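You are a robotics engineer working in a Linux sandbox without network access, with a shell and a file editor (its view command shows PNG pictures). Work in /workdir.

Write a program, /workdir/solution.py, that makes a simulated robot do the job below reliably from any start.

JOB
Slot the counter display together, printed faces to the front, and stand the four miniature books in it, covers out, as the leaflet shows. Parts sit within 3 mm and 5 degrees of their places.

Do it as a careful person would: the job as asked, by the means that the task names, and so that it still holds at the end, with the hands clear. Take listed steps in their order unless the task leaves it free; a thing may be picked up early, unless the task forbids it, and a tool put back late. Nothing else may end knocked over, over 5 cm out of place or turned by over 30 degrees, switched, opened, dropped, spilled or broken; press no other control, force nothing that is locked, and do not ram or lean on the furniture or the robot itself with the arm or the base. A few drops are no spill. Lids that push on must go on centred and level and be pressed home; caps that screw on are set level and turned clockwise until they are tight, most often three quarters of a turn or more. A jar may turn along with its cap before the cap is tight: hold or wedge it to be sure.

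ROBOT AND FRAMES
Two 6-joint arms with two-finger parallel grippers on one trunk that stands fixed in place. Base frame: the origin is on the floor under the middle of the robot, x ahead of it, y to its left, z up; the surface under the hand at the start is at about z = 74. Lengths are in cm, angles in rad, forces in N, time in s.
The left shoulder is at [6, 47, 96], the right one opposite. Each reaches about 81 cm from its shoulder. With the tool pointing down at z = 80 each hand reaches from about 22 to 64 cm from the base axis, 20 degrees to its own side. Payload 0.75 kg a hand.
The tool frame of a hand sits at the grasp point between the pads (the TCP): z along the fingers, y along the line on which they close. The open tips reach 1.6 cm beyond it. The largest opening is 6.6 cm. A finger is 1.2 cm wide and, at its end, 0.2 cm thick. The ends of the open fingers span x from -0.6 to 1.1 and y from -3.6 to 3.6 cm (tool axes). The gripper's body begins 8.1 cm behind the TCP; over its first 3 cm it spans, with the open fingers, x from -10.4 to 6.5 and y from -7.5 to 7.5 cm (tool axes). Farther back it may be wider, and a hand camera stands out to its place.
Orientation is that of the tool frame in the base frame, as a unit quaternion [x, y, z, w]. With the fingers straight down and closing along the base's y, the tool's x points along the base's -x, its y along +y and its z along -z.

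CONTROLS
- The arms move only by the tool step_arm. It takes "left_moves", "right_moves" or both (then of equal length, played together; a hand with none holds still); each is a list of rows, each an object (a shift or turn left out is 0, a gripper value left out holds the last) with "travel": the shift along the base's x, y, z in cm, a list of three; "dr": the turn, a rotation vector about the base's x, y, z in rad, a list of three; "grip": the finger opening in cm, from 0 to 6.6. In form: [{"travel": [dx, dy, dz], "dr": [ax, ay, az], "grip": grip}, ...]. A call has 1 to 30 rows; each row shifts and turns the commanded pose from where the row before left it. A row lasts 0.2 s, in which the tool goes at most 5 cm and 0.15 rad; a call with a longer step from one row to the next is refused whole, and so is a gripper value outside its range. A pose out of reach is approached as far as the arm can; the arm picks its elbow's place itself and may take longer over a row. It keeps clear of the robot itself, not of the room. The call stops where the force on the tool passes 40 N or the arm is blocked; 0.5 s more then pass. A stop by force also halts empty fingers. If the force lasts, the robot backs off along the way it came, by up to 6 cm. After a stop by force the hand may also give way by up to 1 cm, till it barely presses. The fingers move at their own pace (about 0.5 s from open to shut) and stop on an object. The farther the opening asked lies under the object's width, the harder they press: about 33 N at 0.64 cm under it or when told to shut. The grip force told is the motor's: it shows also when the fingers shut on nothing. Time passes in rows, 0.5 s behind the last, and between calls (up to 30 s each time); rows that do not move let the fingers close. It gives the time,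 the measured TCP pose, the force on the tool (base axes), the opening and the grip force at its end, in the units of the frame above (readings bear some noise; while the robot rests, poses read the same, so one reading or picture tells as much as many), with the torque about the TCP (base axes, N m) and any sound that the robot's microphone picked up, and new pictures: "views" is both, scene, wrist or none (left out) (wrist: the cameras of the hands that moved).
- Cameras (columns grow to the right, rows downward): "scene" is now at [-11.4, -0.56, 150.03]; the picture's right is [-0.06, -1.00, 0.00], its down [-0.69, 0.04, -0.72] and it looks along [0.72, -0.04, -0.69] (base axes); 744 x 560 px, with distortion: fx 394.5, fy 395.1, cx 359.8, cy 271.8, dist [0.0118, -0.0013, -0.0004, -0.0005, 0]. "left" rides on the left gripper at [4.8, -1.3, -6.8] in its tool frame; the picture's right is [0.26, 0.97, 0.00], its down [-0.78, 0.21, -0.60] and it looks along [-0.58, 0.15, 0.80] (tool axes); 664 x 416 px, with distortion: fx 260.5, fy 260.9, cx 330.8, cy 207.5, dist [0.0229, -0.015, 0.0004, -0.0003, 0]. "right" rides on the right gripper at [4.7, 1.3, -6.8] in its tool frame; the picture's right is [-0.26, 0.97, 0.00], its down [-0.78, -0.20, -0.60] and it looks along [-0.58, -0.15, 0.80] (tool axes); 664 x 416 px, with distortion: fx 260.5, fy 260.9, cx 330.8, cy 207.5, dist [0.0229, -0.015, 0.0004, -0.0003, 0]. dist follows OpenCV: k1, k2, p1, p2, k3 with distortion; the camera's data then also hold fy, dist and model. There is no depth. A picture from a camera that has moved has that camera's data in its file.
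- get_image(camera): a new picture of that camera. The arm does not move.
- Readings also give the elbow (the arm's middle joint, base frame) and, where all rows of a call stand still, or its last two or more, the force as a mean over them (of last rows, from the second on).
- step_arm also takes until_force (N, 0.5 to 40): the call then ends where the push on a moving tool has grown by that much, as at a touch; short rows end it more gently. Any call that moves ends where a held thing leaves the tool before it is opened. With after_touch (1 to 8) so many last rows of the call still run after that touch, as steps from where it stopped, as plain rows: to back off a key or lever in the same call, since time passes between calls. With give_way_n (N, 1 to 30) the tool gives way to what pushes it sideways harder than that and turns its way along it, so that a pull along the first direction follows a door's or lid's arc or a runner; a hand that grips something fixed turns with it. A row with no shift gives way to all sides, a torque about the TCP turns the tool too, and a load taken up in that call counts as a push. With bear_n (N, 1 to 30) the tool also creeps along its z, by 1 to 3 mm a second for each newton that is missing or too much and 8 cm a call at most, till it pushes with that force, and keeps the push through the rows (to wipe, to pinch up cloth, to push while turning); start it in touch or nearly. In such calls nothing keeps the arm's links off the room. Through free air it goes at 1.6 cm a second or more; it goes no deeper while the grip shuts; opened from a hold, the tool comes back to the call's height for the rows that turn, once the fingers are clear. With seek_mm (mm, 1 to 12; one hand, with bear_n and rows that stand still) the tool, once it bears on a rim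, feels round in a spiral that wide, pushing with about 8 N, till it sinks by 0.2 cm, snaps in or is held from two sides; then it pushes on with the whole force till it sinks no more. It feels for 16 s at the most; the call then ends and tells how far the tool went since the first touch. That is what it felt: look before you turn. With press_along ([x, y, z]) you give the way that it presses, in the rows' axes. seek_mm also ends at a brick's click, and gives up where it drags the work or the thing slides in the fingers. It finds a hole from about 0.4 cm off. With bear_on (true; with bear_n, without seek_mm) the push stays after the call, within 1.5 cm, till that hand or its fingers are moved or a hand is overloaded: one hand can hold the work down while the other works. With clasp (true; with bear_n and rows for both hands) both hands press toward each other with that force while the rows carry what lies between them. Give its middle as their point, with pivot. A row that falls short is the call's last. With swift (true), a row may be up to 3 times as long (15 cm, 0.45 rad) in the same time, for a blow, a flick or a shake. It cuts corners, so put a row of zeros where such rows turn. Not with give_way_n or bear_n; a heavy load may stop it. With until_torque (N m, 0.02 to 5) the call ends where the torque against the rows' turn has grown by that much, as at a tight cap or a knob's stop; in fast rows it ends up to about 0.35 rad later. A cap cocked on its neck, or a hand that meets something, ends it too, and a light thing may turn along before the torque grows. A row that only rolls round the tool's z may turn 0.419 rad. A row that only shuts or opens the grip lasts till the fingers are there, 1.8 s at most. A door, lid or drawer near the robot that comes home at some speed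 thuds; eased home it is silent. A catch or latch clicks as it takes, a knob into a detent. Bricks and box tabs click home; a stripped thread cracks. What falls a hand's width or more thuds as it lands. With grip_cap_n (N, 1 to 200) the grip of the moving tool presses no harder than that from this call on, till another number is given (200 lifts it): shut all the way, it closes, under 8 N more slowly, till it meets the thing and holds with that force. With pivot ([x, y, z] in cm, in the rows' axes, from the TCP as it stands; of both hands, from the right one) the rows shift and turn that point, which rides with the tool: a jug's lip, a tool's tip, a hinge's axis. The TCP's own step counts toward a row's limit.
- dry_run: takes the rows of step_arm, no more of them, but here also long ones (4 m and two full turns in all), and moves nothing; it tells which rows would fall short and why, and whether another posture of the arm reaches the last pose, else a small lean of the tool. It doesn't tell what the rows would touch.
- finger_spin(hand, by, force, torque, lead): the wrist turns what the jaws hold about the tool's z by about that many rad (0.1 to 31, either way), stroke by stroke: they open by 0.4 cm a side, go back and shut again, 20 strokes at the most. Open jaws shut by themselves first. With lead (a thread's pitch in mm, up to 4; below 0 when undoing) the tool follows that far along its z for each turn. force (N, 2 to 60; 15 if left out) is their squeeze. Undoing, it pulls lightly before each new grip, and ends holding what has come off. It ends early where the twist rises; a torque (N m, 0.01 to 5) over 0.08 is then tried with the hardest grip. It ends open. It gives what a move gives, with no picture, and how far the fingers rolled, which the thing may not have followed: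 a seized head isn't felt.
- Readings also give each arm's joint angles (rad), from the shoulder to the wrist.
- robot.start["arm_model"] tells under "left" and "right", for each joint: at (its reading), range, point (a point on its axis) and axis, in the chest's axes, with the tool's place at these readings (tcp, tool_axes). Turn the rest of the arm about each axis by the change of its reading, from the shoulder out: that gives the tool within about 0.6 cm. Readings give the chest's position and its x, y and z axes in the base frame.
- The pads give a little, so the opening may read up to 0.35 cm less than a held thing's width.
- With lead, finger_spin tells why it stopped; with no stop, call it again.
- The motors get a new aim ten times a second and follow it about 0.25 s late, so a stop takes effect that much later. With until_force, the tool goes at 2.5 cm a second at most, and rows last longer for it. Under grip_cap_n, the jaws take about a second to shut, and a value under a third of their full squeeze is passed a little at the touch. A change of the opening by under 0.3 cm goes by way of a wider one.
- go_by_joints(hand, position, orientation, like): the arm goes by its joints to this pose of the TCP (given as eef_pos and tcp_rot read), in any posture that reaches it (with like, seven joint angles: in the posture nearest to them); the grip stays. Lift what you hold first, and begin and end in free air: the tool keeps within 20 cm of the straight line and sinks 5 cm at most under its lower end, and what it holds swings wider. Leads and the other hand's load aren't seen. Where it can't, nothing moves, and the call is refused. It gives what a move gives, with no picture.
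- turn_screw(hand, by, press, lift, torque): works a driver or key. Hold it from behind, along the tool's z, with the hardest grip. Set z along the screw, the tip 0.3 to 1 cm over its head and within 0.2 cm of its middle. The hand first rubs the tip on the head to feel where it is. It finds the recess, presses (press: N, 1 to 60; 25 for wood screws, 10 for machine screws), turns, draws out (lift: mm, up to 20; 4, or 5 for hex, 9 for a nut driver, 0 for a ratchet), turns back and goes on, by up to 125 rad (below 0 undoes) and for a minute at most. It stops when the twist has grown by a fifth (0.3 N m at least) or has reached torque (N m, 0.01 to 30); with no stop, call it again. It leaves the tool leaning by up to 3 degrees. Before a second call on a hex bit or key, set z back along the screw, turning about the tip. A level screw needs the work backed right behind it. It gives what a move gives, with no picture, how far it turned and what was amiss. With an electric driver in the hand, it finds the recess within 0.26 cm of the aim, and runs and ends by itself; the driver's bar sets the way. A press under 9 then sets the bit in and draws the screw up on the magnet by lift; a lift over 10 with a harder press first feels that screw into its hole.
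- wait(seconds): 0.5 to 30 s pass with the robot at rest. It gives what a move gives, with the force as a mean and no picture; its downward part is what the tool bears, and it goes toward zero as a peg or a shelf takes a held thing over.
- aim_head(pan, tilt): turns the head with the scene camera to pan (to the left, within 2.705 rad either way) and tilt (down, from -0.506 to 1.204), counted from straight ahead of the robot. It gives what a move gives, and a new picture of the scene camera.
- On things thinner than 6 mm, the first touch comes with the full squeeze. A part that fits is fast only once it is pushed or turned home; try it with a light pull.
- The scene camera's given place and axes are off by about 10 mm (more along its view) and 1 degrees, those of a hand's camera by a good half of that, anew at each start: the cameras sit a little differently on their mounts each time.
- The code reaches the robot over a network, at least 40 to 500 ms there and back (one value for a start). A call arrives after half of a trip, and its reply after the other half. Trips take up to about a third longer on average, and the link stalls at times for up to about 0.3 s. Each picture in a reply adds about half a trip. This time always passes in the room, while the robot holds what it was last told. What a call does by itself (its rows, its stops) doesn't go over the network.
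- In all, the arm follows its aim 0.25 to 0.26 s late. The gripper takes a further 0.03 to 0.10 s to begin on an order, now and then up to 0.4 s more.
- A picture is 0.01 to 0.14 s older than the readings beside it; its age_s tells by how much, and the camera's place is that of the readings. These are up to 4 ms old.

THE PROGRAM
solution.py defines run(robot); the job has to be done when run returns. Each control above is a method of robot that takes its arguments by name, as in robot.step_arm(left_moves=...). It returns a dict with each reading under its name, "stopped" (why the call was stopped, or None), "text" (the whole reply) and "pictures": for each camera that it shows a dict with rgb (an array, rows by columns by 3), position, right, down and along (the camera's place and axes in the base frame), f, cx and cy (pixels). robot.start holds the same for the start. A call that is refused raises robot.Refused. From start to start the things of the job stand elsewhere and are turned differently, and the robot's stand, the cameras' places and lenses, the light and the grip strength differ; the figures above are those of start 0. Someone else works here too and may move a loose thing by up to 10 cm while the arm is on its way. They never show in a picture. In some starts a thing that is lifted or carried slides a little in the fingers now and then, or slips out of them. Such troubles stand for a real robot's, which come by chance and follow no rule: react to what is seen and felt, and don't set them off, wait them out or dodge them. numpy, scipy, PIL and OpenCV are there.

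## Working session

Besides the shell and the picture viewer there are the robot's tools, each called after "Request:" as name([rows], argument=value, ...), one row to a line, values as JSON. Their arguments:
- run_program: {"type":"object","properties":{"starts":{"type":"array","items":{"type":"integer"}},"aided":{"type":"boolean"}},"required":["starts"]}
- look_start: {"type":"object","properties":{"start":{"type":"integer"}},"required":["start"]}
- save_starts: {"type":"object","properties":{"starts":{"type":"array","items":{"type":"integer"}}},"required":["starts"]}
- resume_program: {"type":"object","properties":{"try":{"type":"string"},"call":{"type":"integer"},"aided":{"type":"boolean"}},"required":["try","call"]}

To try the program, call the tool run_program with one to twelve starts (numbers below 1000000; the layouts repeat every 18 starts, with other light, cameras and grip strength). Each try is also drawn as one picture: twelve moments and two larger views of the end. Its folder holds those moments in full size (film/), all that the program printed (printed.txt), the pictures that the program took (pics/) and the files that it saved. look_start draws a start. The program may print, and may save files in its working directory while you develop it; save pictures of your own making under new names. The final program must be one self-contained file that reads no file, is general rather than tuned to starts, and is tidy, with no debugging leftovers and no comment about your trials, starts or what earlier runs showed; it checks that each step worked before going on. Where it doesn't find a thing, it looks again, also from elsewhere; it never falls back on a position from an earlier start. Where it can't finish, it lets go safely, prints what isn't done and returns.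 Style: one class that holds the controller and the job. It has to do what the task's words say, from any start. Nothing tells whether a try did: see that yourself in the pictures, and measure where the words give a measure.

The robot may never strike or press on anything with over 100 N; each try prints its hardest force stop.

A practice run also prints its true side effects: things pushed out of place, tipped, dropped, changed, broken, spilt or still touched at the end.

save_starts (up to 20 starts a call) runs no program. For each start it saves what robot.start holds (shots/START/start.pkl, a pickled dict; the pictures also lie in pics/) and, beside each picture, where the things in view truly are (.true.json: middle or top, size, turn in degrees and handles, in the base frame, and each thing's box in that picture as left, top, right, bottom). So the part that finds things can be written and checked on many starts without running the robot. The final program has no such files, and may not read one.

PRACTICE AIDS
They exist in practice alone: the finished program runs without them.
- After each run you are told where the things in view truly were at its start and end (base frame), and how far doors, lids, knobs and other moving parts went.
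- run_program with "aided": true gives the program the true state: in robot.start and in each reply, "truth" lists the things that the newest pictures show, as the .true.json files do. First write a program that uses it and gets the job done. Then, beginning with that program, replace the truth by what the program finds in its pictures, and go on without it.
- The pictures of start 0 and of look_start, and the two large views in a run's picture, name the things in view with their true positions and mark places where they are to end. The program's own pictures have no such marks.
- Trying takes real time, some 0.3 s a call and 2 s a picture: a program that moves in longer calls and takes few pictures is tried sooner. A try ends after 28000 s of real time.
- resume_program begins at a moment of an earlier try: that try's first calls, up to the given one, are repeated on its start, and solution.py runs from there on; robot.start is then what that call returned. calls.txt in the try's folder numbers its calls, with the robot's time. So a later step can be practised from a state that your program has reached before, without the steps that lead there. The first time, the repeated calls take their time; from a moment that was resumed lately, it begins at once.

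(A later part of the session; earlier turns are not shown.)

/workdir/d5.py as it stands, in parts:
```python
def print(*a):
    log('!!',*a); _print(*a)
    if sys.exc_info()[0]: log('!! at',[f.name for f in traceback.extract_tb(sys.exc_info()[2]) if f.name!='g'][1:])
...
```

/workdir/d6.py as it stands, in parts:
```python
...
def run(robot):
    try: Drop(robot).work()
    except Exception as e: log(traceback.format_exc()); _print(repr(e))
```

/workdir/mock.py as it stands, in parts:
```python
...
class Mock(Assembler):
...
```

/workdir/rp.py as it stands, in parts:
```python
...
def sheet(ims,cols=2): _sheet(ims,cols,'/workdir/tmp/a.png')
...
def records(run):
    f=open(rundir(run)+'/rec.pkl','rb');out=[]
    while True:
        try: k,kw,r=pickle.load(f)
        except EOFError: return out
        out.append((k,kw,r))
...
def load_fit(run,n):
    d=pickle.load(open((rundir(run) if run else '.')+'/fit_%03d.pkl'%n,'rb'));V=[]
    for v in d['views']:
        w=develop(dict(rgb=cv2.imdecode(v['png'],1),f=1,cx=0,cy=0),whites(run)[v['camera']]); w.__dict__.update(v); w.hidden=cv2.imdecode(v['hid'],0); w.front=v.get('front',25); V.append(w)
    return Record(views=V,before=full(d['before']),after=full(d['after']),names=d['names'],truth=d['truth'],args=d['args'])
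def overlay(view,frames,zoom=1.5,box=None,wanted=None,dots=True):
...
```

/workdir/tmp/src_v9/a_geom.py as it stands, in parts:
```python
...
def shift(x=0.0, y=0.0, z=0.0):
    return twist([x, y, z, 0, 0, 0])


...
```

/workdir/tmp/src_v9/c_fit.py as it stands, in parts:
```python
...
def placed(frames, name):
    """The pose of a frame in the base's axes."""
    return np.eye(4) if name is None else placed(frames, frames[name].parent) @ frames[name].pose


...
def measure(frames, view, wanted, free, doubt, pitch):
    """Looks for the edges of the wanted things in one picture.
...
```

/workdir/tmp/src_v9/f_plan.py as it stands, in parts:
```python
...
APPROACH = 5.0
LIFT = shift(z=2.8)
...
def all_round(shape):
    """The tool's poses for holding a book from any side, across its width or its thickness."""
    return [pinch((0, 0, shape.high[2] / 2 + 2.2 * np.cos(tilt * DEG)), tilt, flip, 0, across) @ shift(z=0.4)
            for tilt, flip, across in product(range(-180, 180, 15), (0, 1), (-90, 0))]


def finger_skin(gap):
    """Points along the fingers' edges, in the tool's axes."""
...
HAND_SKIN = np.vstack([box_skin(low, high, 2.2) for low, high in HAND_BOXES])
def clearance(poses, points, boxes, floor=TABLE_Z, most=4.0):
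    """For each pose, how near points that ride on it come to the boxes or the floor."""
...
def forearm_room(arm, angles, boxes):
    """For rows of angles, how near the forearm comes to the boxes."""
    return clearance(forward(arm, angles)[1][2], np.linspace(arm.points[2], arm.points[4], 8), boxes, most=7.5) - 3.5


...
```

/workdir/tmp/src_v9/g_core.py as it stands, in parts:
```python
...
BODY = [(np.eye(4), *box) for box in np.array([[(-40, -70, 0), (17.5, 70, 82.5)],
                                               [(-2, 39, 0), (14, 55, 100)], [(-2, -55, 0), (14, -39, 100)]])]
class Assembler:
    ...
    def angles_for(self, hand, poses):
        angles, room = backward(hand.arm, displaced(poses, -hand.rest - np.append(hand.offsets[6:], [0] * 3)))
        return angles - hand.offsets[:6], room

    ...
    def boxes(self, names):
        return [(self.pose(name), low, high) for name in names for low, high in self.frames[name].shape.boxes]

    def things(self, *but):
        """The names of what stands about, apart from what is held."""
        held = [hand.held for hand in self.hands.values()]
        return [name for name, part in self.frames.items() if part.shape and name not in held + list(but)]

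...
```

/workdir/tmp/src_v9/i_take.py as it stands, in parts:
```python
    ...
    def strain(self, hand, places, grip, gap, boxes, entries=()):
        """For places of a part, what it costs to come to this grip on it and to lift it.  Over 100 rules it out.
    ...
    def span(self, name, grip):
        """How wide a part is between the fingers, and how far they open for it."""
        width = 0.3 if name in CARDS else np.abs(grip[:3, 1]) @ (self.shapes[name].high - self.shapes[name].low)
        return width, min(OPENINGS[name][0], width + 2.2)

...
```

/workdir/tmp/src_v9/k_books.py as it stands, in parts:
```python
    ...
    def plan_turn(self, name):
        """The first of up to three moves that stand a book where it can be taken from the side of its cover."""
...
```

```bash
cd /workdir && cat t52.py t48.py | head -60; cat harness.py; sed -n 98,160p runs/030_start6/log.txt | cut -c1-200
```

```text
from t48 import *
def stub(f):
    a=setup(f); a.setbacks=1; a.votes={k:np.array([9.,9.]) for k in BOOKS}
    a.done=[n for n,p in a.frames.items() if p.parent=='plinth']; return a
def err(a,f,name):
    t=[t for t in f.truth if t['name'].startswith(name)][0]
    mid=a.pose(name)@shift(z=4.1)
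    return mid[:3,3]-t['centre'],a.pose(name)[2,:3],t['foot_top_z']
if __name__=='__main__':
  ims=[]
  for run,name,ns in (('029_start114','green',(103,104,105)),('029_start120','red',None)):
    if ns is None:
        n=len(glob.glob(rundir(run)+'/fit_*')); ns=(n-2,n-1,n)
    for n in ns:
        f=load_fit(run,n); a=stub(f); t=time.time(); x,y=a.pose(name)[:2,3]
        ok=a.find(name,f.views,(x-12,x+12),(y-12,y+12))
        print(run,n,ok,*err(a,f,name),'%.1fs'%(time.time()-t))
        if not ok: ok=a.find(name,f.views); print('   all',ok,*err(a,f,name),'%.1fs'%(time.time()-t))
        r=a.refit(f.views,[name],a.things(name)); print('    ',r.share[name],r.count[name],name in r.shown,*err(a,f,name),a.votes[name],a.pose(name)[:3,2])
        ims+=[overlay(v,a.frames,300,'auto',[name]) for v in f.views if measure(a.frames,v,[name],{},np.zeros((0,0)),5)]
  sheet(ims,5)
from rp import *
import time
def setup(f):
    a=Assembler.__new__(Assembler); a.shapes=SH; a.frames=full(f.before); a.gone=set(); a.votes={}; a.setbacks=0
    a.done=[n for n,p in a.frames.items() if p.parent=='plinth' and n!=f.names[0]]
    a.hands={h:Record(name=h,hold=h+" hold",held=next((n for n,p in a.frames.items() if p.parent==h+' hold'),None)) for h in HANDS}; a.learn_offsets=lambda *x:None
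    a.look=lambda *c:f.views
    return a
if __name__=='__main__':
  for run,n in (('027_start94',28),('026_start71',93),('026_start82',94),('024_start60',31),('026_start73',17)):
    f=load_fit(run,n); a=setup(f); name=f.names[0]; t=time.time(); b=a.pose(name)
    ok=a.inspect(name,*HANDS)
    print(run,n,name,ok,(untwist(inverse(b)@a.pose(name))*[1,1,1,57,57,57]).round(2),'was',(untwist(inverse(b)@placed(f.after,name))*[1,1,1,57,57,57]).round(2),a.refit(f.views,f.names).share[name],time.time()-t)
    if n==28: sheet([overlay(v,a.frames,750,'auto',[name]) for v in f.views])
import sys, pickle, glob, time, copy, os, traceback
np.set_printoptions(precision=2, suppress=True, linewidth=200)
NAMES={'display plinth':'plinth','front lip':'lip','middle panel':'middle','back panel':'back','card step':'step','header sign':'header','side panel holder':'side holder','cross panel holder':'cross holder'}
REC=open('rec.pkl','wb')
def pack(r):
    r=dict(r); r['pictures']={c:dict(p,rgb=cv2.imencode('.png',p['rgb'])[1]) for c,p in (r.get('pictures') or {}).items()}
    return r
class Tap:
    def __init__(s,robot): s.r=robot; s.start=robot.start; s.Refused=robot.Refused; s.n=0; s.last=robot.start; s.truth=[]; pickle.dump(('start',{},pack(robot.start)),REC)
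    def __getattr__(s,k):
        f=getattr(s.r,k)
        def g(**kw):
            r=f(**kw); s.n+=1
            if 'left_joint angles' in r: s.last=r
            else: s.pic=r
            pickle.dump((k,kw,pack(r)),REC); REC.flush()
            if r.get('truth'): s.truth=r['truth']
            return r
        return g
LOG=open('log.txt','w'); _print=print
def log(*a):
    _print(*a,file=LOG); LOG.flush()
class Dev(Assembler):
    def __init__(s,robot):
        s.shots=0
        tap=Tap(robot)
        if robot.start['time']>0:
            ang=np.array(robot.start['left_joint angles']+robot.start['right_joint angles'])
            near=[f for f in glob.glob('/workdir/runs/*/ck_*.pkl') if abs(float(f.split('_')[-1][:-4])/robot.start['time']-1)<.05]
            f=min(near,key=lambda f:np.abs(pickle.load(open(f,'rb'))['_ang']-ang).max()); d=pickle.load(open(f,'rb'))
            print('resumed',f)
            s.__dict__.update(d); s.robot=tap; tap.n=d['_n']; s.shapes=make_shapes()
            for k,p in s.frames.items():
                if p.shape: p.shape=s.shapes[k]
            s.note(robot.start)
        else: super().__init__(tap)
    def say(s,*a): log('[%d %.0fs]'%(s.robot.n,s.robot.last['time']),*a)
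    def lite(s): return {k:frame(p.pose.copy(),p.parent,bool(p.shape)) for k,p in s.frames.items()}
    def checkpoint(s,tag):
        d={k:v for k,v in s.__dict__.items() if k not in('robot','shapes')}
        d['frames']=s.lite(); d['_n']=s.robot.n; d['_ang']=s.robot.last['left_joint angles']+s.robot.last['right_joint angles']
        pickle.dump(d,open('ck_%03d_%s_%.1f.pkl'%(s.robot.n,tag.replace(' ','-'),s.robot.last['time']),'wb'))
        s.say('== checkpoint',tag)
    def truth_of(s,name):
        c=[t for t in s.robot.truth if NAMES.get(t['name'],t['name'].split()[0])==name or (name in SIDES and t['name']=='side panel')]
        if not c: return None
        mid=s.pose(name)@shift(z=s.shapes[name].high[2]/2)
        return min(c,key=lambda t:np.linalg.norm(t['centre']-mid[:3,3]))
    def error(s,name,ref=None):
        t=s.truth_of(name)
        if not t: return '-'
        mid=s.pose(name)@shift(z=s.shapes[name].high[2]/2)
        e=mid[:3,3]-t['centre']; a=wrap(yaw_of(mid)-t['yaw']-(90 if name in SIDES+BOOKS else 0))
        return '%s %.1f'%(e,a)
    def look(s,*c):
        views=super().look(*c)
        for v in views: v.call=s.robot.n
        return views
    def refit(s,views,names,*a,**k):
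        before=s.lite(); t=time.time()
        r=super().refit(views,names,*a,**k)
        s.shots+=1
        s.say('  fit#%d'%s.shots,'+'.join(v.camera.split()[0] for v in views),' '.join('%s %d/%.2f'%(n,r.count[n],r.share[n]) for i,n in enumerate(names) if i==0 or r.count[n]>=25 and r.share[n]<.5),
              'moved',untwist(inverse(placed(before,names[0]))@s.pose(names[0]))*[1,1,1,1/DEG,1/DEG,1/DEG],'err',s.error(names[0]),'%.1fs'%(time.time()-t))
        V=[]
        for v in views:
            d={k:x for k,x in v.__dict__.items() if k not in('colours','maps','rgb','hidden')}
            d['png']=cv2.imencode('.png',v.rgb.astype('u1'))[1]; d['hid']=cv2.imencode('.png',v.hidden)[1]; V.append(d)
        pickle.dump(dict(views=V,before=before,after=s.lite(),names=names,args=(a,k),truth=s.robot.truth),open('fit_%03d.pkl'%s.shots,'wb'))
        return r
    def stock(s):
        for n in s.things(): s.say('   ',n,s.pose(n)[:3,3],round(yaw_of(s.pose(n))),'err',s.error(n),s.votes.get(n,''))
    def stroke(s,hand,start,end,point=(0,0,TIP),free=True):
        super().stroke(hand,start,end,point,free)
        ax=s.seat(hand.held) if hand.held else end
        d=(carry(s.pose(hand.name),point)-carry(end,point))@ax[:3,:3]
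        s.say('   stroke' if free else '   THRUST',hand.name[0],'miss',d,'rot',(rotvec(s.pose(hand.name)[:3,:3]@end[:3,:3].T)@ax[:3,:3]/DEG).round(1))
    def set_gap(s,hand,gap):
        super().set_gap(hand,gap); s.say('  gap',hand.name,gap,'->',hand.gap)
    def take(s,hand,name,g):
        s.say('TAKE',name,'cost %.1f tilt %.0f'%(g.cost,np.arccos(-(s.pose(name)@g.taking)[2,2])/DEG),'across %.1f'%s.span(name,g.taking)[0],'up',s.pose(name)[2,:3]); super().take(hand,name,g)
    def drag(s,path):
        s.say('DRAG',s.pose('plinth')[:2,3],round(yaw_of(s.pose('plinth'))),'to',path[-1][:2,3]); super().drag(path)
    def true_offset(s,name):
        t,p=s.truth_of(name),s.truth_of('plinth')
        if not t or not p: return '-'
        P=shift(*p['centre'])@turn(z=p['yaw'])@shift(z=-1)
        c=carry(inverse(P@SEATS[name]),t['centre'])-[0,0,s.shapes[name].high[2]/2]
        return '%s yaw %.0f tilt %s'%(c,wrap(t['yaw']+(90 if name in SIDES+BOOKS else 0)-yaw_of(P@SEATS[name])),t['tilt'])
    def report(s,name,tag):
        o=inverse(s.seat(name))@s.pose(name); h=s.shapes[name].high[2]/2
        s.say(tag,name,'ends',*s.offsets(name),'lean %.1f'%(rotvec(o)/DEG)[0],'mid',carry(o,[0,0,h])-[0,0,h],'true',s.true_offset(name),'Fz',s.robot.last[s.worker(name).name+'_force'][2])
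    def line_up(s,hand,*a):
        super().line_up(hand,*a); s.report(hand.held,' LINED')
    def slide(s,hand,pose,*a,**k):
        super().slide(hand,pose,*a,**k)
        if hand.held=="step" and s.entering("step"): s.say("   slid",*s.offsets("step"),"miss",difference(s.pose(hand.name),pose)*[1,1,1,57,57,57])
    def reckon_aim(s,hand,lag):
        a=hand.aim.copy(); super().reckon_aim(hand,lag)
        if np.abs(a-hand.aim).max()>.002: s.say("   reckon",hand.name,((hand.aim-a)*1000).round())
    def wiggle(s,hand,*a):
        super().wiggle(hand,*a); s.say('   wiggle',a[1],*(s.offsets(hand.held) if hand.held else ()))
    def push(s,hand,start,end,*a):
        r=super().push(hand,start,end,*a); s.report(hand.held,' PUSHED to %.2f'%end); return r
    def survey(s):
        if s.robot.start['time']==0:
            super().survey(); s.stock()
    def set_plinth(s):
        super().set_plinth(); s.checkpoint('plinth')
    def take_stock(s):
        s.say('RECOVER'); super().take_stock(); s.stock()
    def check_facing(s,name):
        v=s.votes[name]; super().check_facing(name); (v==s.votes[name]).all() or s.say('  facing',name,v,s.votes[name],s.error(name),'up',s.pose(name)[2,:3])
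    def put(s,hand,goal):
        s.say('PUT',hand.held,goal[:3,3],round(yaw_of(goal)),'up',goal[2,:3]); super().put(hand,goal)
    def fit_in(s,name):
        super().fit_in(name); s.report(name,'FREE fault %.2f'%s.fault(name)); s.checkpoint(name)
    def review(s):
        super().review()
        for n in BOOKS: s.report(n,'REVIEW fault %.2f'%s.fault(n))
    def withdraw(s):
        super().withdraw(); s.look('scene')
        for n in ORDER:
            if n in s.frames and s.frames[n].parent=='plinth': s.say('END',n,'fault %.2f'%s.fault(n),'true',s.true_offset(n))
[103 256s] DROP green [40.49 26.58 92.43]
[105 259s]   gap left 0.0 -> 0.0
[108 262s]   gap left 6.35 -> 6.36
[109 264s] RECOVER
[110 271s]    reckon left [ 3.  0.  0. -3.  0.  1.]
[113 271s]   fit#21 scene+left+right cross holder 192/0.71 green 95/0.03 blue 61/0.06 moved [ 0.05  0.05 -0.    0.    0.01 -0.14] err [ 0.25 -0.5  -0.  ] -0.1 1.6s
[113 271s]   fit#22 scene+left+right green 56/0.72 moved [   0.03   -0.11    8.22 -177.93    0.03    0.57] err [ 0.56 -0.13  0.14] 157.6 1.6s
[113 271s]   fit#23 scene+left+right blue 53/0.90 moved [-0.01 -0.    0.    0.01  0.01  0.05] err - 1.5s
[113 271s]     cross holder [ 48.55 -32.3   74.  ] -89 err [ 0.25 -0.5  -0.  ] -0.1 
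[113 271s]     lip [ 35.47 -32.5   74.82] -89 err [ 0.16 -0.41  0.02] -0.4 
[113 271s]     header [ 49.09 -32.26  74.79] -89 err [ 0.22 -0.46 -0.02] -0.2 
[113 271s]     middle [ 55.39 -32.15  74.82] -89 err [ 0.23 -0.46  0.02] -0.2 
[113 271s]     back [ 61.41 -32.13  74.88] -90 err [ 0.11 -0.53  0.07] -0.6 
[113 271s]     side holder [45.86 24.14 73.98] -96 err [ 0.56 -0.16 -0.02] -0.8 
[113 271s]     left side [51.45 20.1  74.81] -6 err [ 0.53 -0.21  0.  ] -1.3 
[113 271s]     right side [52.16 27.04 74.79] -6 err [ 0.53 -0.3  -0.03] -0.8 
[113 271s]     plinth [36.6  -6.23 74.  ] -145 err [ 0.3  -0.33 -0.  ] 0.2 [9.85 9.  ]
[113 271s]     step [ 30.31 -41.83  74.  ] 88 err [ 0.01 -0.43  0.  ] -0.5 
[113 271s]     red [42.36 11.42 73.99] -159 err [ 0.46 -0.28 -0.01] 0.4 [14.61  0.96]
[113 271s]     green [37.34 24.48 75.95] -4 err [ 0.56 -0.13  0.14] 157.6 [0.48 0.05]
[113 271s]     yellow [41.83 29.29 74.81] -95 err [ 0.53 -0.12  0.01] -0.3 [8.05 9.55]
[113 271s]     blue [41.85 29.29 74.8 ] -95 err - [0.25 9.1 ]
[113 271s] FOUND green [ 0.02 -1.    0.02] {'name': 'green miniature book', 'centre': [37.1, 28.7, 75.9], 'size': [2.2, 5.6, 8.2], 'yaw': 108.0, 'tilt': 90, 'foot_top_z': [74.8, 77.0]}
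[114 305s]    reckon left [ -5.   0.  -6.   4.   2. -10.]
[116 305s]   fit#24 left+scene green 57/0.88 moved [ 0.08  0.07  0.   -0.43 -0.82 -0.6 ] err [ 0.58 -0.13  0.05] 158.4 0.8s
[116 305s]   facing green [0.48 0.05] [1.58 1.91] [ 0.58 -0.13  0.05] 158.4 up [ 0.03 -1.    0.01]
[117 308s] RECOVER
[118 312s]    reckon left [ 0. -1.  0. -1.  0.  3.]
[121 312s]   fit#25 scene+left+right cross holder 230/0.72 moved [0.01 0.01 0.   0.01 0.01 0.12] err [ 0.26 -0.51 -0.  ] 0.1 1.4s
[121 312s]     cross holder [ 48.56 -32.31  74.  ] -89 err [ 0.26 -0.51 -0.  ] 0.1 
[121 312s]     lip [ 35.49 -32.55  74.82] -89 err [ 0.17 -0.46  0.02] -0.3 
[121 312s]     header [ 49.09 -32.26  74.79] -89 err [ 0.23 -0.46 -0.01] 0.0 
[121 312s]     middle [ 55.4  -32.15  74.83] -89 err [ 0.24 -0.46  0.03] -0.1 
[121 312s]     back [ 61.49 -32.1   74.9 ] -90 err [ 0.16 -0.51  0.09] -0.6 
[121 312s]     side holder [45.8  24.15 73.98] -96 err [ 0.5  -0.15 -0.02] -0.6 
[121 312s]     left side [51.37 20.14 74.81] -6 err [ 0.46 -0.18 -0.01] -1.2 
[121 312s]     right side [52.08 27.07 74.78] -6 err [ 0.46 -0.28 -0.04] -0.7 
[121 312s]     plinth [36.58 -6.25 74.  ] -145 err [ 0.28 -0.35  0.  ] 0.3 [11.15  9.  ]
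[121 312s]     step [ 30.34 -41.86  74.  ] 89 err [ 0.04 -0.46  0.  ] -0.5 
[121 312s]     red [42.33 11.44 73.99] -159 err [ 0.43 -0.27 -0.01] 0.3 [16.41  0.96]
[121 312s]     green [37.3  24.46 75.97] -4 err [ 0.48 -0.16  0.18] 158.1 [1.84 1.94]
[121 312s]     yellow [41.8  29.28 74.81] -96 err [ 0.49 -0.13  0.01] -0.6 [9.04 9.64]
[121 312s]     blue [41.8  29.27 74.8 ] -96 err - [0.66 9.19]
[121 312s] FOUND green [ 0.02 -1.    0.03] {'name': 'green miniature book', 'centre': [37.1, 28.7, 75.9], 'size': [2.2, 5.6, 8.2], 'yaw': 108.0, 'tilt': 90, 'foot_top_z': [74.8, 77.0]}
[122 317s] RECOVER
[125 317s]   fit#26 scene+left+right cross holder 230/0.71 moved [ 0.    0.01  0.    0.    0.   -0.09] err [ 0.27 -0.51 -0.  ] -0.0 1.4s
[125 317s]     cross holder [ 48.57 -32.31  74.  ] -89 err [ 0.27 -0.51 -0.  ] -0.0 
[125 317s]     lip [ 35.49 -32.54  74.83] -89 err [ 0.18 -0.45  0.03] -0.3 
[125 317s]     header [ 49.11 -32.27  74.79] -89 err [ 0.25 -0.48 -0.01] -0.0 
[125 317s]     middle [ 55.4  -32.16  74.84] -89 err [ 0.25 -0.47  0.04] -0.1 
[125 317s]     back [ 61.55 -32.11  74.91] -90 err [ 0.19 -0.52  0.09] -0.7 
[125 317s]     side holder [45.81 24.14 73.97] -95 err [ 0.51 -0.16 -0.03] -0.5 
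[125 317s]     left side [51.4  20.12 74.8 ] -6 err [ 0.5  -0.19 -0.01] -1.1 
[125 317s]     right side [52.12 27.06 74.78] -6 err [ 0.5  -0.29 -0.04] -0.7 
[125 317s]     plinth [36.6  -6.24 74.  ] -145 err [ 0.3  -0.34  0.  ] 0.3 [12.47  9.  ]
[125 317s]     step [ 30.35 -41.88  74.  ] 89 err [ 0.05 -0.48  0.  ] -0.5 
[125 317s]     red [42.35 11.42 73.99] -159 err [ 0.45 -0.28 -0.01] 0.5 [17.03  0.96]
[125 317s]     green [37.31 24.46 75.98] -4 err [ 0.49 -0.15  0.2 ] 158.0 [2.08 1.96]
[125 317s]     yellow [41.8  29.27 74.81] -95 err [ 0.5  -0.13  0.01] -0.5 [9.95 9.74]
[125 317s]     blue [41.81 29.25 74.8 ] -95 err - [0.92 9.29]
[125 317s] FOUND green [ 0.02 -1.    0.03] {'name': 'green miniature book', 'centre': [37.1, 28.7, 75.9], 'size': [2.2, 5.6, 8.2], 'yaw': 108.0, 'tilt': 90, 'foot_top_z': [74.8, 77.0]}
[126 321s] GIVE UP green {'name': 'green miniature book', 'centre': [37.1, 28.7, 75.9], 'size': [2.2, 5.6, 8.2], 'yaw': 108.0, 'tilt': 90, 'foot_top_z': [74.8, 77.0]}
[126 321s] RECOVER
```

```bash
cd /workdir && cat > t60.py <<'EOF'
"""why a fallen book cannot be reached: mock on the frames of a fit"""
from mock import *
def mock_of(run,n):
    f=load_fit(run,n); st=int(run.split('start')[1]); m=Mock(st%18)
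    for k,p in f.after.items():
        if p.shape: m.frames[k]=p
    m.front=f.views[0].front; m.setbacks=1
    return m,f
def why(m,name):
    shape,pose=m.shapes[name],m.pose(name); hand=m.hands['left']; boxes=m.boxes(m.things(name))
    grips=all_round(shape); out=[]
    for g in grips:
        T=pose@g; down=-T[2,2]
        if down<.3: continue
        poses=np.array([T,T@shift(z=-APPROACH),LIFT@T]); gap=m.span(name,g)[1]
        ang,room=m.angles_for(hand,poses)
        out.append((m.strain(hand,pose[None],g,gap,boxes)[0],down,m.span(name,g)[0],room.min(),clearance(poses,HAND_SKIN,boxes+BODY).min()-.3,clearance(poses,finger_skin(gap),boxes).min(),clearance(poses,finger_skin(gap),[]).min(),forearm_room(hand.arm,ang,boxes).min()))
    out=np.array(sorted(out)); print('strain down width room hand finger floor forearm'); print(out[:8])
    t=time.time(); p=m.plan_turn(name); print('plan',p.cost,time.time()-t)
if __name__=='__main__':
    m,f=mock_of(sys.argv[1],int(sys.argv[2])); name=sys.argv[3]
    print(m.pose(name)@shift(z=4.1)); why(m,name)
    sheet([overlay(v,f.after,750,'auto',[name]) for v in f.views if measure(f.after,v,[name],{},np.zeros((0,0)),5)],2)
EOF
grep -nE "fit#.*(red|RECOVER)" runs/030_start6/log.txt | sed -n 12,30p | cut -c1-160; sed -n 204,224p runs/030_start6/log.txt | grep fit# | cut -c1-150;  sed -n 193,233p runs/030_start1/log.txt | grep -E "fit#|TAKE|PUT" | cut -c1-150; python3 t60.py 030_start6 26 green
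```

```text
83:[82 214s]   fit#16 left+scene red 85/0.82 moved [ 0.04  0.07 -0.07  1.17 -1.9  -0.15] err [ 0.09 -0.31 -0.01] -1.0 0.6s
87:[89 225s]   fit#17 left+scene red 68/0.97 moved [-0.29  0.11 -0.01 -0.03 -0.    0.6 ] err [ 0.27 -0.34 -0.01] -0.6 0.9s
88:[92 231s]   fit#18 left+scene red 61/0.91 moved [ 0.01 -0.08 -0.   -0.02 -0.01 -0.45] err [ 0.23 -0.27 -0.01] -1.0 1.1s
178:[132 327s]   fit#28 left+scene red 116/0.96 moved [ 0.05  0.04 -0.02  0.06 -0.   -0.66] err [ 0.39 -0.34 -0.03] -0.3 0.7s
180:[135 330s]   fit#29 left+scene red 100/0.98 moved [ 0.05 -0.02 -0.    0.02  0.04  0.01] err [ 0.34 -0.34 -0.04] -0.2 0.6s
188:[149 355s]   fit#30 scene+left+right cross holder 214/0.72 red 74/0.01 moved [ 0.    0.03  0.    0.    0.   -0.04] err [ 0.29 -0.52 -0.  ] 0.0 1.4s
189:[149 355s]   fit#31 scene+left+right red 52/0.72 moved [  0.01   0.01   8.22   0.17 179.81  -0.08] err [ 0.41 -0.26 -0.04] 51.3 1.4s
205:[152 374s]   fit#32 left+scene red 64/0.80 moved [  0.21   0.02   8.27 179.09   0.11  -0.97] err [ 0.23 -0.31 -0.08] 51.9 0.6s
[152 374s]   fit#32 left+scene red 64/0.80 moved [  0.21   0.02   8.27 179.09   0.11  -0.97] err [ 0.23 -0.31 -0.08] 51.9 0.6s
[157 382s]   fit#33 scene+left+right cross holder 227/0.73 moved [ 0.03  0.01 -0.    0.    0.   -0.04] err [ 0.3  -0.55 -0.  ] -0.0 1.4s
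[199 504s]   fit#40 left+scene yellow 63/0.66 moved [ 0.12  0.18  0.02  1.81 -1.62  3.59] err [0.05 0.24 0.02] 103.0 0.9s
[203 514s]   fit#41 left+scene yellow 70/0.71 moved [ 0.03  0.03 -0.03  0.5   0.62 -0.58] err [0.14 0.25 0.02] 102.4 0.8s
[209 526s]   fit#42 scene+left+right cross holder 263/0.57 moved [ 0.01  0.   -0.    0.01 -0.   -0.08] err [ 0.37  0.09 -0.02] 0.5 1.8s
[213 534s]   fit#43 scene+left+right cross holder 254/0.55 moved [-0.   -0.04 -0.    0.01  0.   -0.04] err [ 0.33  0.09 -0.03] 0.5 1.5s
[[ 1.    0.02  0.07 37.59]
 [-0.07  0.03  1.   28.55]
 [ 0.02 -1.    0.03 76.1 ]
 [ 0.    0.    0.    1.  ]]
strain down width room hand finger floor forearm
[[105.3    0.69   5.6   10.19   0.28  -0.52   1.15   4.  ]
 [105.87   0.69   5.6   10.32   0.34  -0.67   1.57   4.  ]
 [106.43   0.85   5.6   12.12   2.96  -0.81   1.25   4.  ]
 [107.25   0.52   5.6    6.36   0.37  -1.01   1.21   4.  ]
 [107.31   0.73   5.6   11.76   2.69  -1.03   1.25   4.  ]
 [107.32   0.73   5.6   16.     1.34  -1.03   1.65   4.  ]
 [107.39   0.88   5.6   10.83   1.83  -1.05   1.34   4.  ]
 [107.41   0.88   5.6   10.86   1.1   -1.05   1.62   4.  ]]
plan inf 0.3889305591583252
```

View /workdir/tmp/a.png

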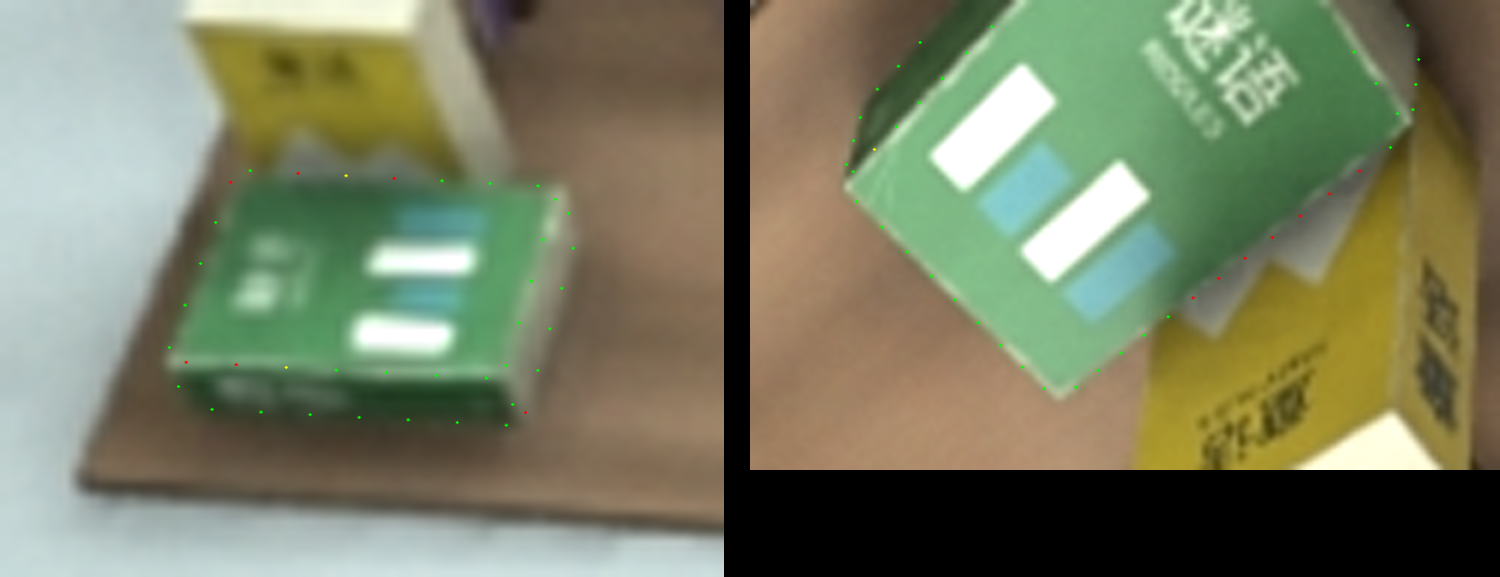

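```bash
cd /workdir && python3 t60.py 030_start1 43 yellow; python3 t60.py 030_start6 33 red;
```

```text
[[ 0.84  0.02 -0.54 46.72]
 [ 0.54 -0.03  0.84 23.96]
 [ 0.   -1.   -0.03 76.15]
 [ 0.    0.    0.    1.  ]]
strain down width room hand finger floor forearm
[[  4.51   0.88   5.6    1.43   0.29   0.12   1.47   4.  ]
 [103.54   0.97   5.6    7.61   0.21  -0.09   1.74   4.  ]
 [103.75   0.97   5.6    7.61   0.21  -0.14   1.61   4.  ]
 [104.73   0.96   5.6    7.88   0.41  -0.38   1.69   4.  ]
 [105.29   1.     5.6   10.47   2.07  -0.52   1.75   4.  ]
 [105.71   1.     5.6   14.11   0.99  -0.63   1.73   4.  ]
 [106.72   0.96   5.6    7.91  -0.46  -0.88   1.53   4.  ]
 [108.31   0.85   5.6    3.61  -1.28  -1.1    1.37   4.  ]]
plan 100.56197700347374 5.482608795166016
[[-0.8   0.01  0.6  44.22]
 [-0.6  -0.02 -0.8   6.62]
 [ 0.   -1.    0.02 75.04]
 [ 0.    0.    0.    1.  ]]
strain down width room hand finger floor forearm
[[103.88   0.96   5.6   11.33   3.7   -0.17   0.42   4.  ]
 [103.94   1.     5.6    5.22   3.7   -0.18   0.62   4.  ]
 [104.6    0.96   5.6    2.24   3.7   -0.16   0.58   4.  ]
 [107.75   1.     5.6    0.91   3.7   -0.17   0.63   4.  ]
 [110.16   0.86   5.6    0.32   2.78  -0.18   0.27   4.  ]
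 [110.35   0.86   5.6    0.26   2.78  -0.17   0.57   4.  ]
 [127.13   0.97   5.6   -3.94   3.7   -0.17   0.61   4.  ]
 [127.41   0.97   5.6   -3.94   3.7   -0.24   0.47   4.  ]]
plan inf 0.32547783851623535
```

```bash
cd /workdir && f() { sed -n "$2p" runs/030_start$1/log.txt | grep -vE "^\[[0-9]+ [0-9]+s\]     [a-z]" | sed -e 's/  */ /g; s/\[ /[/g; s/ \]/]/g' | cut -c1-190; }; f 2 141,220; echo; f 1 395,470
```

```text
[156 351s] FOUND green [0. -1. 0.01] {'name': 'green miniature book', 'centre': [36.1, 9.7, 75.1], 'size': [2.2, 5.6, 8.2], 'yaw': 97.0, 'tilt': 90, 'foot_top_z': [74.0, 76.2]}
[157 369s] reckon left [0. 0. 0. 19. 0. -25.]
[159 369s] fit#32 left+scene green 68/0.96 moved [0.01 -0.13 -0.06 -0.85 0.16 -0.58] err [0.08 0.07 -0.04] 90.1 0.8s
[159 369s] facing green [0.51 0.03] [2.51 1.27] [0.08 0.07 -0.04] 90.1 up [0.01 -1. -0.01]
[159 369s] TAKE green cost 12.5 tilt 14 across 5.6 up [0.01 -1. -0.01]
[162 379s] fit#33 left+scene green 94/0.91 moved [-0.07 0.18 -0.06 -0.01 0.09 2.12] err [0.01 0.12 -0.22] 90.0 0.6s
[163 382s] stroke l miss [-0.05 -0.04 0.12] rot [0. 0.1 -0.2]
[165 382s] fit#34 left+scene green 105/0.90 moved [-0.01 -0.03 0.01 0.31 0.08 -0.1] err [0.02 0.12 -0.17] 89.9 0.9s
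[166 388s] THRUST l miss [-0.03 0.14 -0.05] rot [-0.7 0.1 -0.1]
[167 390s] gap left 0.0 -> 5.5
[168 391s] PUT green [34.75 12.41 75.1] 140 up [0. -1. 0.]
[170 403s] reckon left [0. 0. 0. -1. 0. 7.]
[172 403s] fit#35 left+scene green 124/0.90 moved [0. -0.14 0.05 0.46 -0.18 0.68] err [-0.03 0.11 0.04] 42.1 0.6s
[173 406s] stroke l miss [-0.03 0.05 0.01] rot [0.2 -0. -0.2]
[174 410s] THRUST l miss [0.08 0.15 0.26] rot [0.3 -0.4 0.3]
[176 412s] gap left 6.6 -> 6.63
[179 414s] fit#36 left+scene green 103/0.93 moved [0. 0.11 -0.03 -0.29 -0.57 0.99] err [-0.02 0.11 -0.13] -91.4 0.7s
[179 414s] TAKE green cost 3.8 tilt 30 across 5.6 up [-0.02 -1. -0.]
[181 426s] reckon left [0. 0. 5. 0. -6. 2.]
[183 426s] fit#37 left+scene green 86/0.97 moved [-0.05 -0.02 0.03 0.35 -0.06 -0.51] err [0.01 0.06 -0.08] -91.3 0.5s
[184 429s] stroke l miss [-0.14 0.05 -0.6] rot [-0.2 0. 0.1]
[186 429s] fit#38 left+scene green 87/0.96 moved [0.01 -0.05 0.02 -0.53 -0.14 -0.62] err [-0.01 0.05 -0.06] -91.2 0.5s
[187 432s] stroke l miss [-0.04 0.04 -0.99] rot [-0.4 0.4 0.2]
[188 435s] stroke l miss [-0.04 -0.14 -1.38] rot [0. 0.7 0.4]
[189 437s] stroke l miss [0.02 -0.51 -1.79] rot [0.6 1.3 0.4]
[190 439s] stroke l miss [-0.02 -0.94 -2.23] rot [1.2 2.1 1.1]
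[191 441s] RECOVER
[192 445s] reckon left [106. -76. -68. -99. 72. 200.]
[195 445s] fit#39 scene+left+right cross holder 253/0.63 moved [0.02 0.01 -0. 0.01 0. 0.] err [0.15 0.05 -0.02] -0.1 1.5s
[195 445s] FOUND green [-0.02 -1. 0.] {'name': 'green miniature book', 'centre': [32.1, 9.0, 75.1], 'size': [2.2, 5.6, 8.2], 'yaw': 142.0, 'tilt': 90, 'foot_top_z': [74.0, 76.2]}
[195 445s] TAKE green cost 5.4 tilt 30 across 5.6 up [-0.02 -1. 0.]
[196 454s] reckon left [0. 0. 0. 6. 0. -2.]
[198 454s] fit#40 left+scene green 91/0.96 moved [-0.06 0.06 0.01 0.92 0.6 0.41] err [-0. 0.08 -0.13] -91.4 1.3s
[199 458s] stroke l miss [0.28 0.1 0.16] rot [-0.1 0.2 -0.2]
[201 458s] fit#41 left+scene green 92/0.97 moved [-0.01 -0.12 -0. -1.41 -0.19 -0.02] err [0.02 0.07 -0.12] -91.3 1.0s
[202 461s] stroke l miss [0.06 -0.01 -0.83] rot [-0.1 0. 0.1]
[203 463s] stroke l miss [0.04 -0.11 -1.03] rot [0.3 0.1 0.1]
[204 466s] stroke l miss [0.15 -0.26 -1.35] rot [0.3 0.9 0.1]
[205 468s] stroke l miss [0.12 -0.43 -1.66] rot [0.8 1.2 0.5]
[206 469s] RECOVER
[207 475s] reckon left [71. -60. -54. -57. 62. 156.]
[210 475s] fit#42 scene+left+right cross holder 239/0.62 moved [-0. -0.01 -0. 0. -0. -0.04] err [0.13 0.06 -0.02] -0.1 3.0s
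[210 475s] FOUND green [-0.03 -1. 0.] {'name': 'green miniature book', 'centre': [32.1, 9.0, 75.1], 'size': [2.2, 5.6, 8.2], 'yaw': 142.0, 'tilt': 90, 'foot_top_z': [74.0, 76.2]}
[210 475s] TAKE green cost 6.8 tilt 30 across 5.6 up [-0.03 -1. 0.]
[211 484s] reckon left [0. 0. 0. 4. -1. -16.]
[213 484s] fit#43 left+scene green 92/0.97 moved [-0.09 0.08 -0.01 0.57 0.43 0.21] err [0.03 0.1 -0.13] -91.5 0.5s
[214 488s] stroke l miss [0.2 -0.14 -0.09] rot [0. 0.3 -0.]
[216 488s] fit#44 left+scene green 92/0.96 moved [0.02 -0.05 0.03 -0.33 -0.18 -0.05] err [0. 0.08 -0.11] -91.3 0.4s
[217 493s] THRUST l miss [0.04 -0.04 -2.55] rot [0.2 0.1 0.1]
[218 494s] gap left 0.0 -> 0.0
[220 496s] gap left 6.6 -> 6.61
[222 500s] GIVE UP green {'name': 'green miniature book', 'centre': [32.1, 9.0, 75.1], 'size': [2.2, 5.6, 8.2], 'yaw': 142.0, 'tilt': 90, 'foot_top_z': [74.0, 76.2]}

[321 793s] FOUND blue [0.04 0.99 0.11] {'name': 'blue miniature book', 'centre': [40.7, 15.2, 75.6], 'size': [2.2, 5.6, 8.2], 'yaw': -96.0, 'tilt': 94, 'foot_top_z': [74.0, 77.1]}
[322 824s] reckon left [1. 0. 27. 0. -15. 0.]
[324 824s] fit#67 left+scene blue 78/0.68 moved [0.09 -0.22 8.16 -178.51 -4.41 -0.73] err [0.12 0.21 -0.16] 132.4 0.9s
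[324 824s] facing blue [1.4 0.] [2.11 0.81] [0.12 0.21 -0.16] 132.4 up [0.09 -0.99 -0.09]
[324 824s] TAKE blue cost 4.7 tilt 35 across 5.6 up [0.09 -0.99 -0.09]
[326 842s] reckon left [3. 0. -9. 0. 22. 1.]
[328 842s] fit#68 left+scene blue 90/0.76 moved [-0.19 -0.11 -0.09 -0.84 -0.44 2.18] err [0.32 0.08 -0.12] 132.6 0.8s
[329 846s] stroke l miss [0.03 -0.11 0.24] rot [0.3 0.3 0.5]
[331 846s] fit#69 left+scene blue 83/0.77 moved [0.02 -0.13 0.07 0.55 0.09 -0.61] err [0.24 0.05 0.04] 132.6 0.9s
[332 850s] stroke l miss [0.08 -0.2 0.11] rot [0.5 0.1 -0.1]
[333 853s] stroke l miss [-0.22 0.05 -0.11] rot [-0.1 -0. 0.4]
[334 858s] THRUST l miss [-0.02 -0.05 0.07] rot [-0. -0.1 0.1]
[335 860s] gap left 0.0 -> 5.5
[336 862s] PUT blue [44.12 21.81 74.8] -40 up [0. 0. 1.]
[338 873s] reckon left [0. 0. -8. 10. 3. -15.]
[340 873s] fit#70 left+scene blue 109/0.70 moved [0.02 0.02 -0.31 1.24 -0.78 -0.33] err [0.18 0.31 -0.03] 0.6 0.9s
[341 877s] stroke l miss [-0.22 0.19 1.06] rot [-0.1 0.9 -0.9]
[342 881s] THRUST l miss [-0.52 0.75 1.82] rot [0.1 2.2 -0.9]
[344 883s] gap left 6.6 -> 6.61
[347 885s] fit#71 left+scene blue 89/0.01 moved [0. 0. 0. 0. 0. 0.] err [5.23 4.38 3.2] 145.0 0.8s
[347 885s] fit#72 left+scene blue 90/0.01 moved [0. 0. 0. 0. 0. 0.] err [5.23 4.38 3.2] 145.0 0.9s
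[348 889s] RECOVER
[350 897s] reckon left [7. 0. -4. -2. 1. 18.]
[353 897s] fit#73 scene+left+right cross holder 245/0.52 blue 64/0.07 moved [-0.01 0.07 -0. 0. 0. 0.06] err [0.42 0.09 -0.03] 0.6 2.8s
[353 897s] fit#74 scene+left+right blue 69/0.84 moved [-0. -0. -0. 0.15 -0.18 0.01] err [0.25 0.11 -0.12] 127.5 1.5s
[353 897s] FOUND blue [-0.09 0.99 -0.07] {'name': 'blue miniature book', 'centre': [40.0, 16.8, 75.7], 'size': [2.2, 5.6, 8.2], 'yaw': 84.0, 'tilt': 94, 'foot_top_z': [74.0, 77.3]}
[353 897s] TAKE blue cost 4.3 tilt 34 across 5.6 up [-0.09 0.99 -0.07]
[354 927s] reckon left [0. 0. 0. 0. 0. -5.]
[356 927s] fit#75 left+scene blue 91/0.82 moved [-0.12 0.09 0.08 0.12 0.43 0.35] err [0.13 0.13 -0.03] 127.9 1.9s
[357 932s] stroke l miss [0.08 0.07 0.18] rot [-0.4 0.1 -0.2]
[359 932s] fit#76 left+scene blue 107/0.80 moved [-0.04 0.09 0.14 -0.27 -0.09 -0.03] err [-0.02 0.09 0.07] 127.8 1.6s
[360 939s] THRUST l miss [-0.03 -0.08 0.1] rot [0. -0.1 -0.2]
[361 941s] gap left 0.0 -> 5.53
[362 943s] PUT blue [43.75 23.02 74.8] 110 up [0. 0. 1.]
[364 953s] reckon left [-1. 0. 0. 11. 0. -13.]
[366 953s] fit#77 left+scene blue 119/0.97 moved [-0.01 -0.05 -0.1 -0.11 -0.17 0.04] err [0.11 0.11 -0.08] 0.3 1.7s
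[367 958s] stroke l miss [-0.23 0.44 1.1] rot [0.2 1.4 -1.]
[368 961s] THRUST l miss [-0.52 0.39 1.72] rot [1.3 2. -0.3]
[370 964s] gap left 6.6 -> 6.6
[373 966s] fit#78 left+scene blue 87/0.02 moved [0. 0. 0. 0. 0. 0.] err [5.56 2.93 3.] 126.7 1.0s
[373 966s] fit#79 left+scene blue 81/0.13 moved [0. 0. 0. 0. 0. 0.] err [5.56 2.93 3.] 126.7 0.9s
[374 970s] RECOVER
[375 976s] reckon left [6. 0. -8. -12. 0. 25.]
[378 976s] fit#80 scene+left+right cross holder 245/0.55 blue 65/0.07 moved [-0.03 0.01 -0. 0. 0. -0.04] err [0.44 0.12 -0.03] 0.6 2.2s
[378 976s] fit#81 scene+left+right blue 82/0.69 moved [0. -0.02 0.03 -0.1 0.08 -0.2] err [0.2 0.21 0.07] 142.1 2.5s
[378 976s] FOUND blue [-0.01 1. 0.05] {'name': 'blue miniature book', 'centre': [38.9, 20.0, 75.9], 'size': [2.2, 5.6, 8.2], 'yaw': -107.0, 'tilt': 90, 'foot_top_z': [74.8, 77.0]}
[379 1007s] reckon left [0. 0. -26. 0. 15. -8.]
[381 1007s] fit#82 left+scene blue 82/0.75 moved [0.16 -0.37 8.25 -176.66 -1.06 0.53] err [0.18 0.36 -0.05] 142.4 0.8s
```

```bash
cd /workdir && cat > t61.py <<'EOF'
from t60 import *
m,f=mock_of('030_start2',44)
ims=[overlay(v,f.after,1.2,None,None) for v in f.views]
sheet(ims,2)
T=placed(f.after,'left'); print(T)
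for n in m.things(): print(n,m.pose(n)[:3,3],clearance(T,HAND_SKIN,m.boxes([n]),0),clearance(T,finger_skin(6.6),m.boxes([n]),0))
print(clearance(T,HAND_SKIN,BODY,0),clearance(T,HAND_SKIN,[]),m.front)
h=m.hands['left']; ang=m.angles_for(h,np.array([T,T@shift(z=1),T@shift(z=3)])); print(ang,h.arm.limits)
rec=records('030_start2')
for i in range(184,192): print(rec[i][0],rec[i][2].get('left_joint angles'),rec[i][2].get('left_force'),rec[i][2].get('stopped'),[k for k in rec[i][2] if len(k)>22])
EOF
python3 t61.py
```

```text
[[ 0.54  0.77  0.34 30.18]
 [ 0.68 -0.63  0.37  7.09]
 [ 0.5   0.03 -0.87 78.41]
 [ 0.    0.    0.    1.  ]]
plinth [36.34 -3.59 74.02] [4.] [2.02]
step [ 42.14 -26.49  74.79] [4.] [4.]
red [39.09 15.25 73.99] [4.] [4.]
green [34.7  12.25 74.96] [4.] [0.8]
yellow [42.61 33.38 74.78] [4.] [4.]
blue [36.77 25.64 74.79] [4.] [4.]
cross holder [ 48.53 -27.04  73.98] [4.] [4.]
side holder [47.87 29.73 74.  ] [4.] [4.]
left side [53.8  26.08 74.8 ] [4.] [4.]
right side [53.9  33.12 74.82] [4.] [4.]
lip [ 35.58 -25.88  74.8 ] [4.] [4.]
header [ 49.06 -27.12  74.75] [4.] [4.]
middle [ 55.32 -27.68  74.78] [4.] [4.]
back [ 61.54 -28.3   74.87] [4.] [4.]
[1.46] [4.] 27.5
(array([[ 1.22,  0.8 ,  1.37, -0.48,  1.26, -0.82],
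       [ 1.21,  0.81,  1.39, -0.49,  1.24, -0.81],
       [ 1.19,  0.83,  1.41, -0.5 ,  1.19, -0.8 ]]), array([10.2 , 10.33,  9.73])) [[-3.05  3.05]
 [-1.82  1.22]
 [ 0.03  3.11]
 [-3.05  3.05]
 [-1.83  2.2 ]
 [-3.05  3.05]]
step_arm [1.243, 0.808, 0.0, 1.34, -0.475, 1.253, -0.852] [0.7, -1.7, 1.0] None ["left joints allow a turn about the tool's z of"]
get_image None None None []
get_image None None None []
step_arm [1.248, 0.813, 0.0, 1.321, -0.475, 1.279, -0.862] [-0.1, -0.1, 1.2] None ["left joints allow a turn about the tool's z of"]
step_arm [1.253, 0.812, 0.0, 1.312, -0.471, 1.299, -0.866] [0.8, -0.6, 1.4] None ["left joints allow a turn about the tool's z of"]
step_arm [1.26, 0.808, 0.0, 1.309, -0.468, 1.321, -0.864] [-0.6, 1.4, 0.5] None ["left joints allow a turn about the tool's z of"]
step_arm [1.271, 0.808, 0.0, 1.302, -0.468, 1.349, -0.869] [-0.4, 1.6, 0.7] None ["left joints allow a turn about the tool's z of"]
wait [1.271, 0.808, 0.0, 1.302, -0.468, 1.349, -0.869] [-0.4, 0.4, 1.3] None []
```

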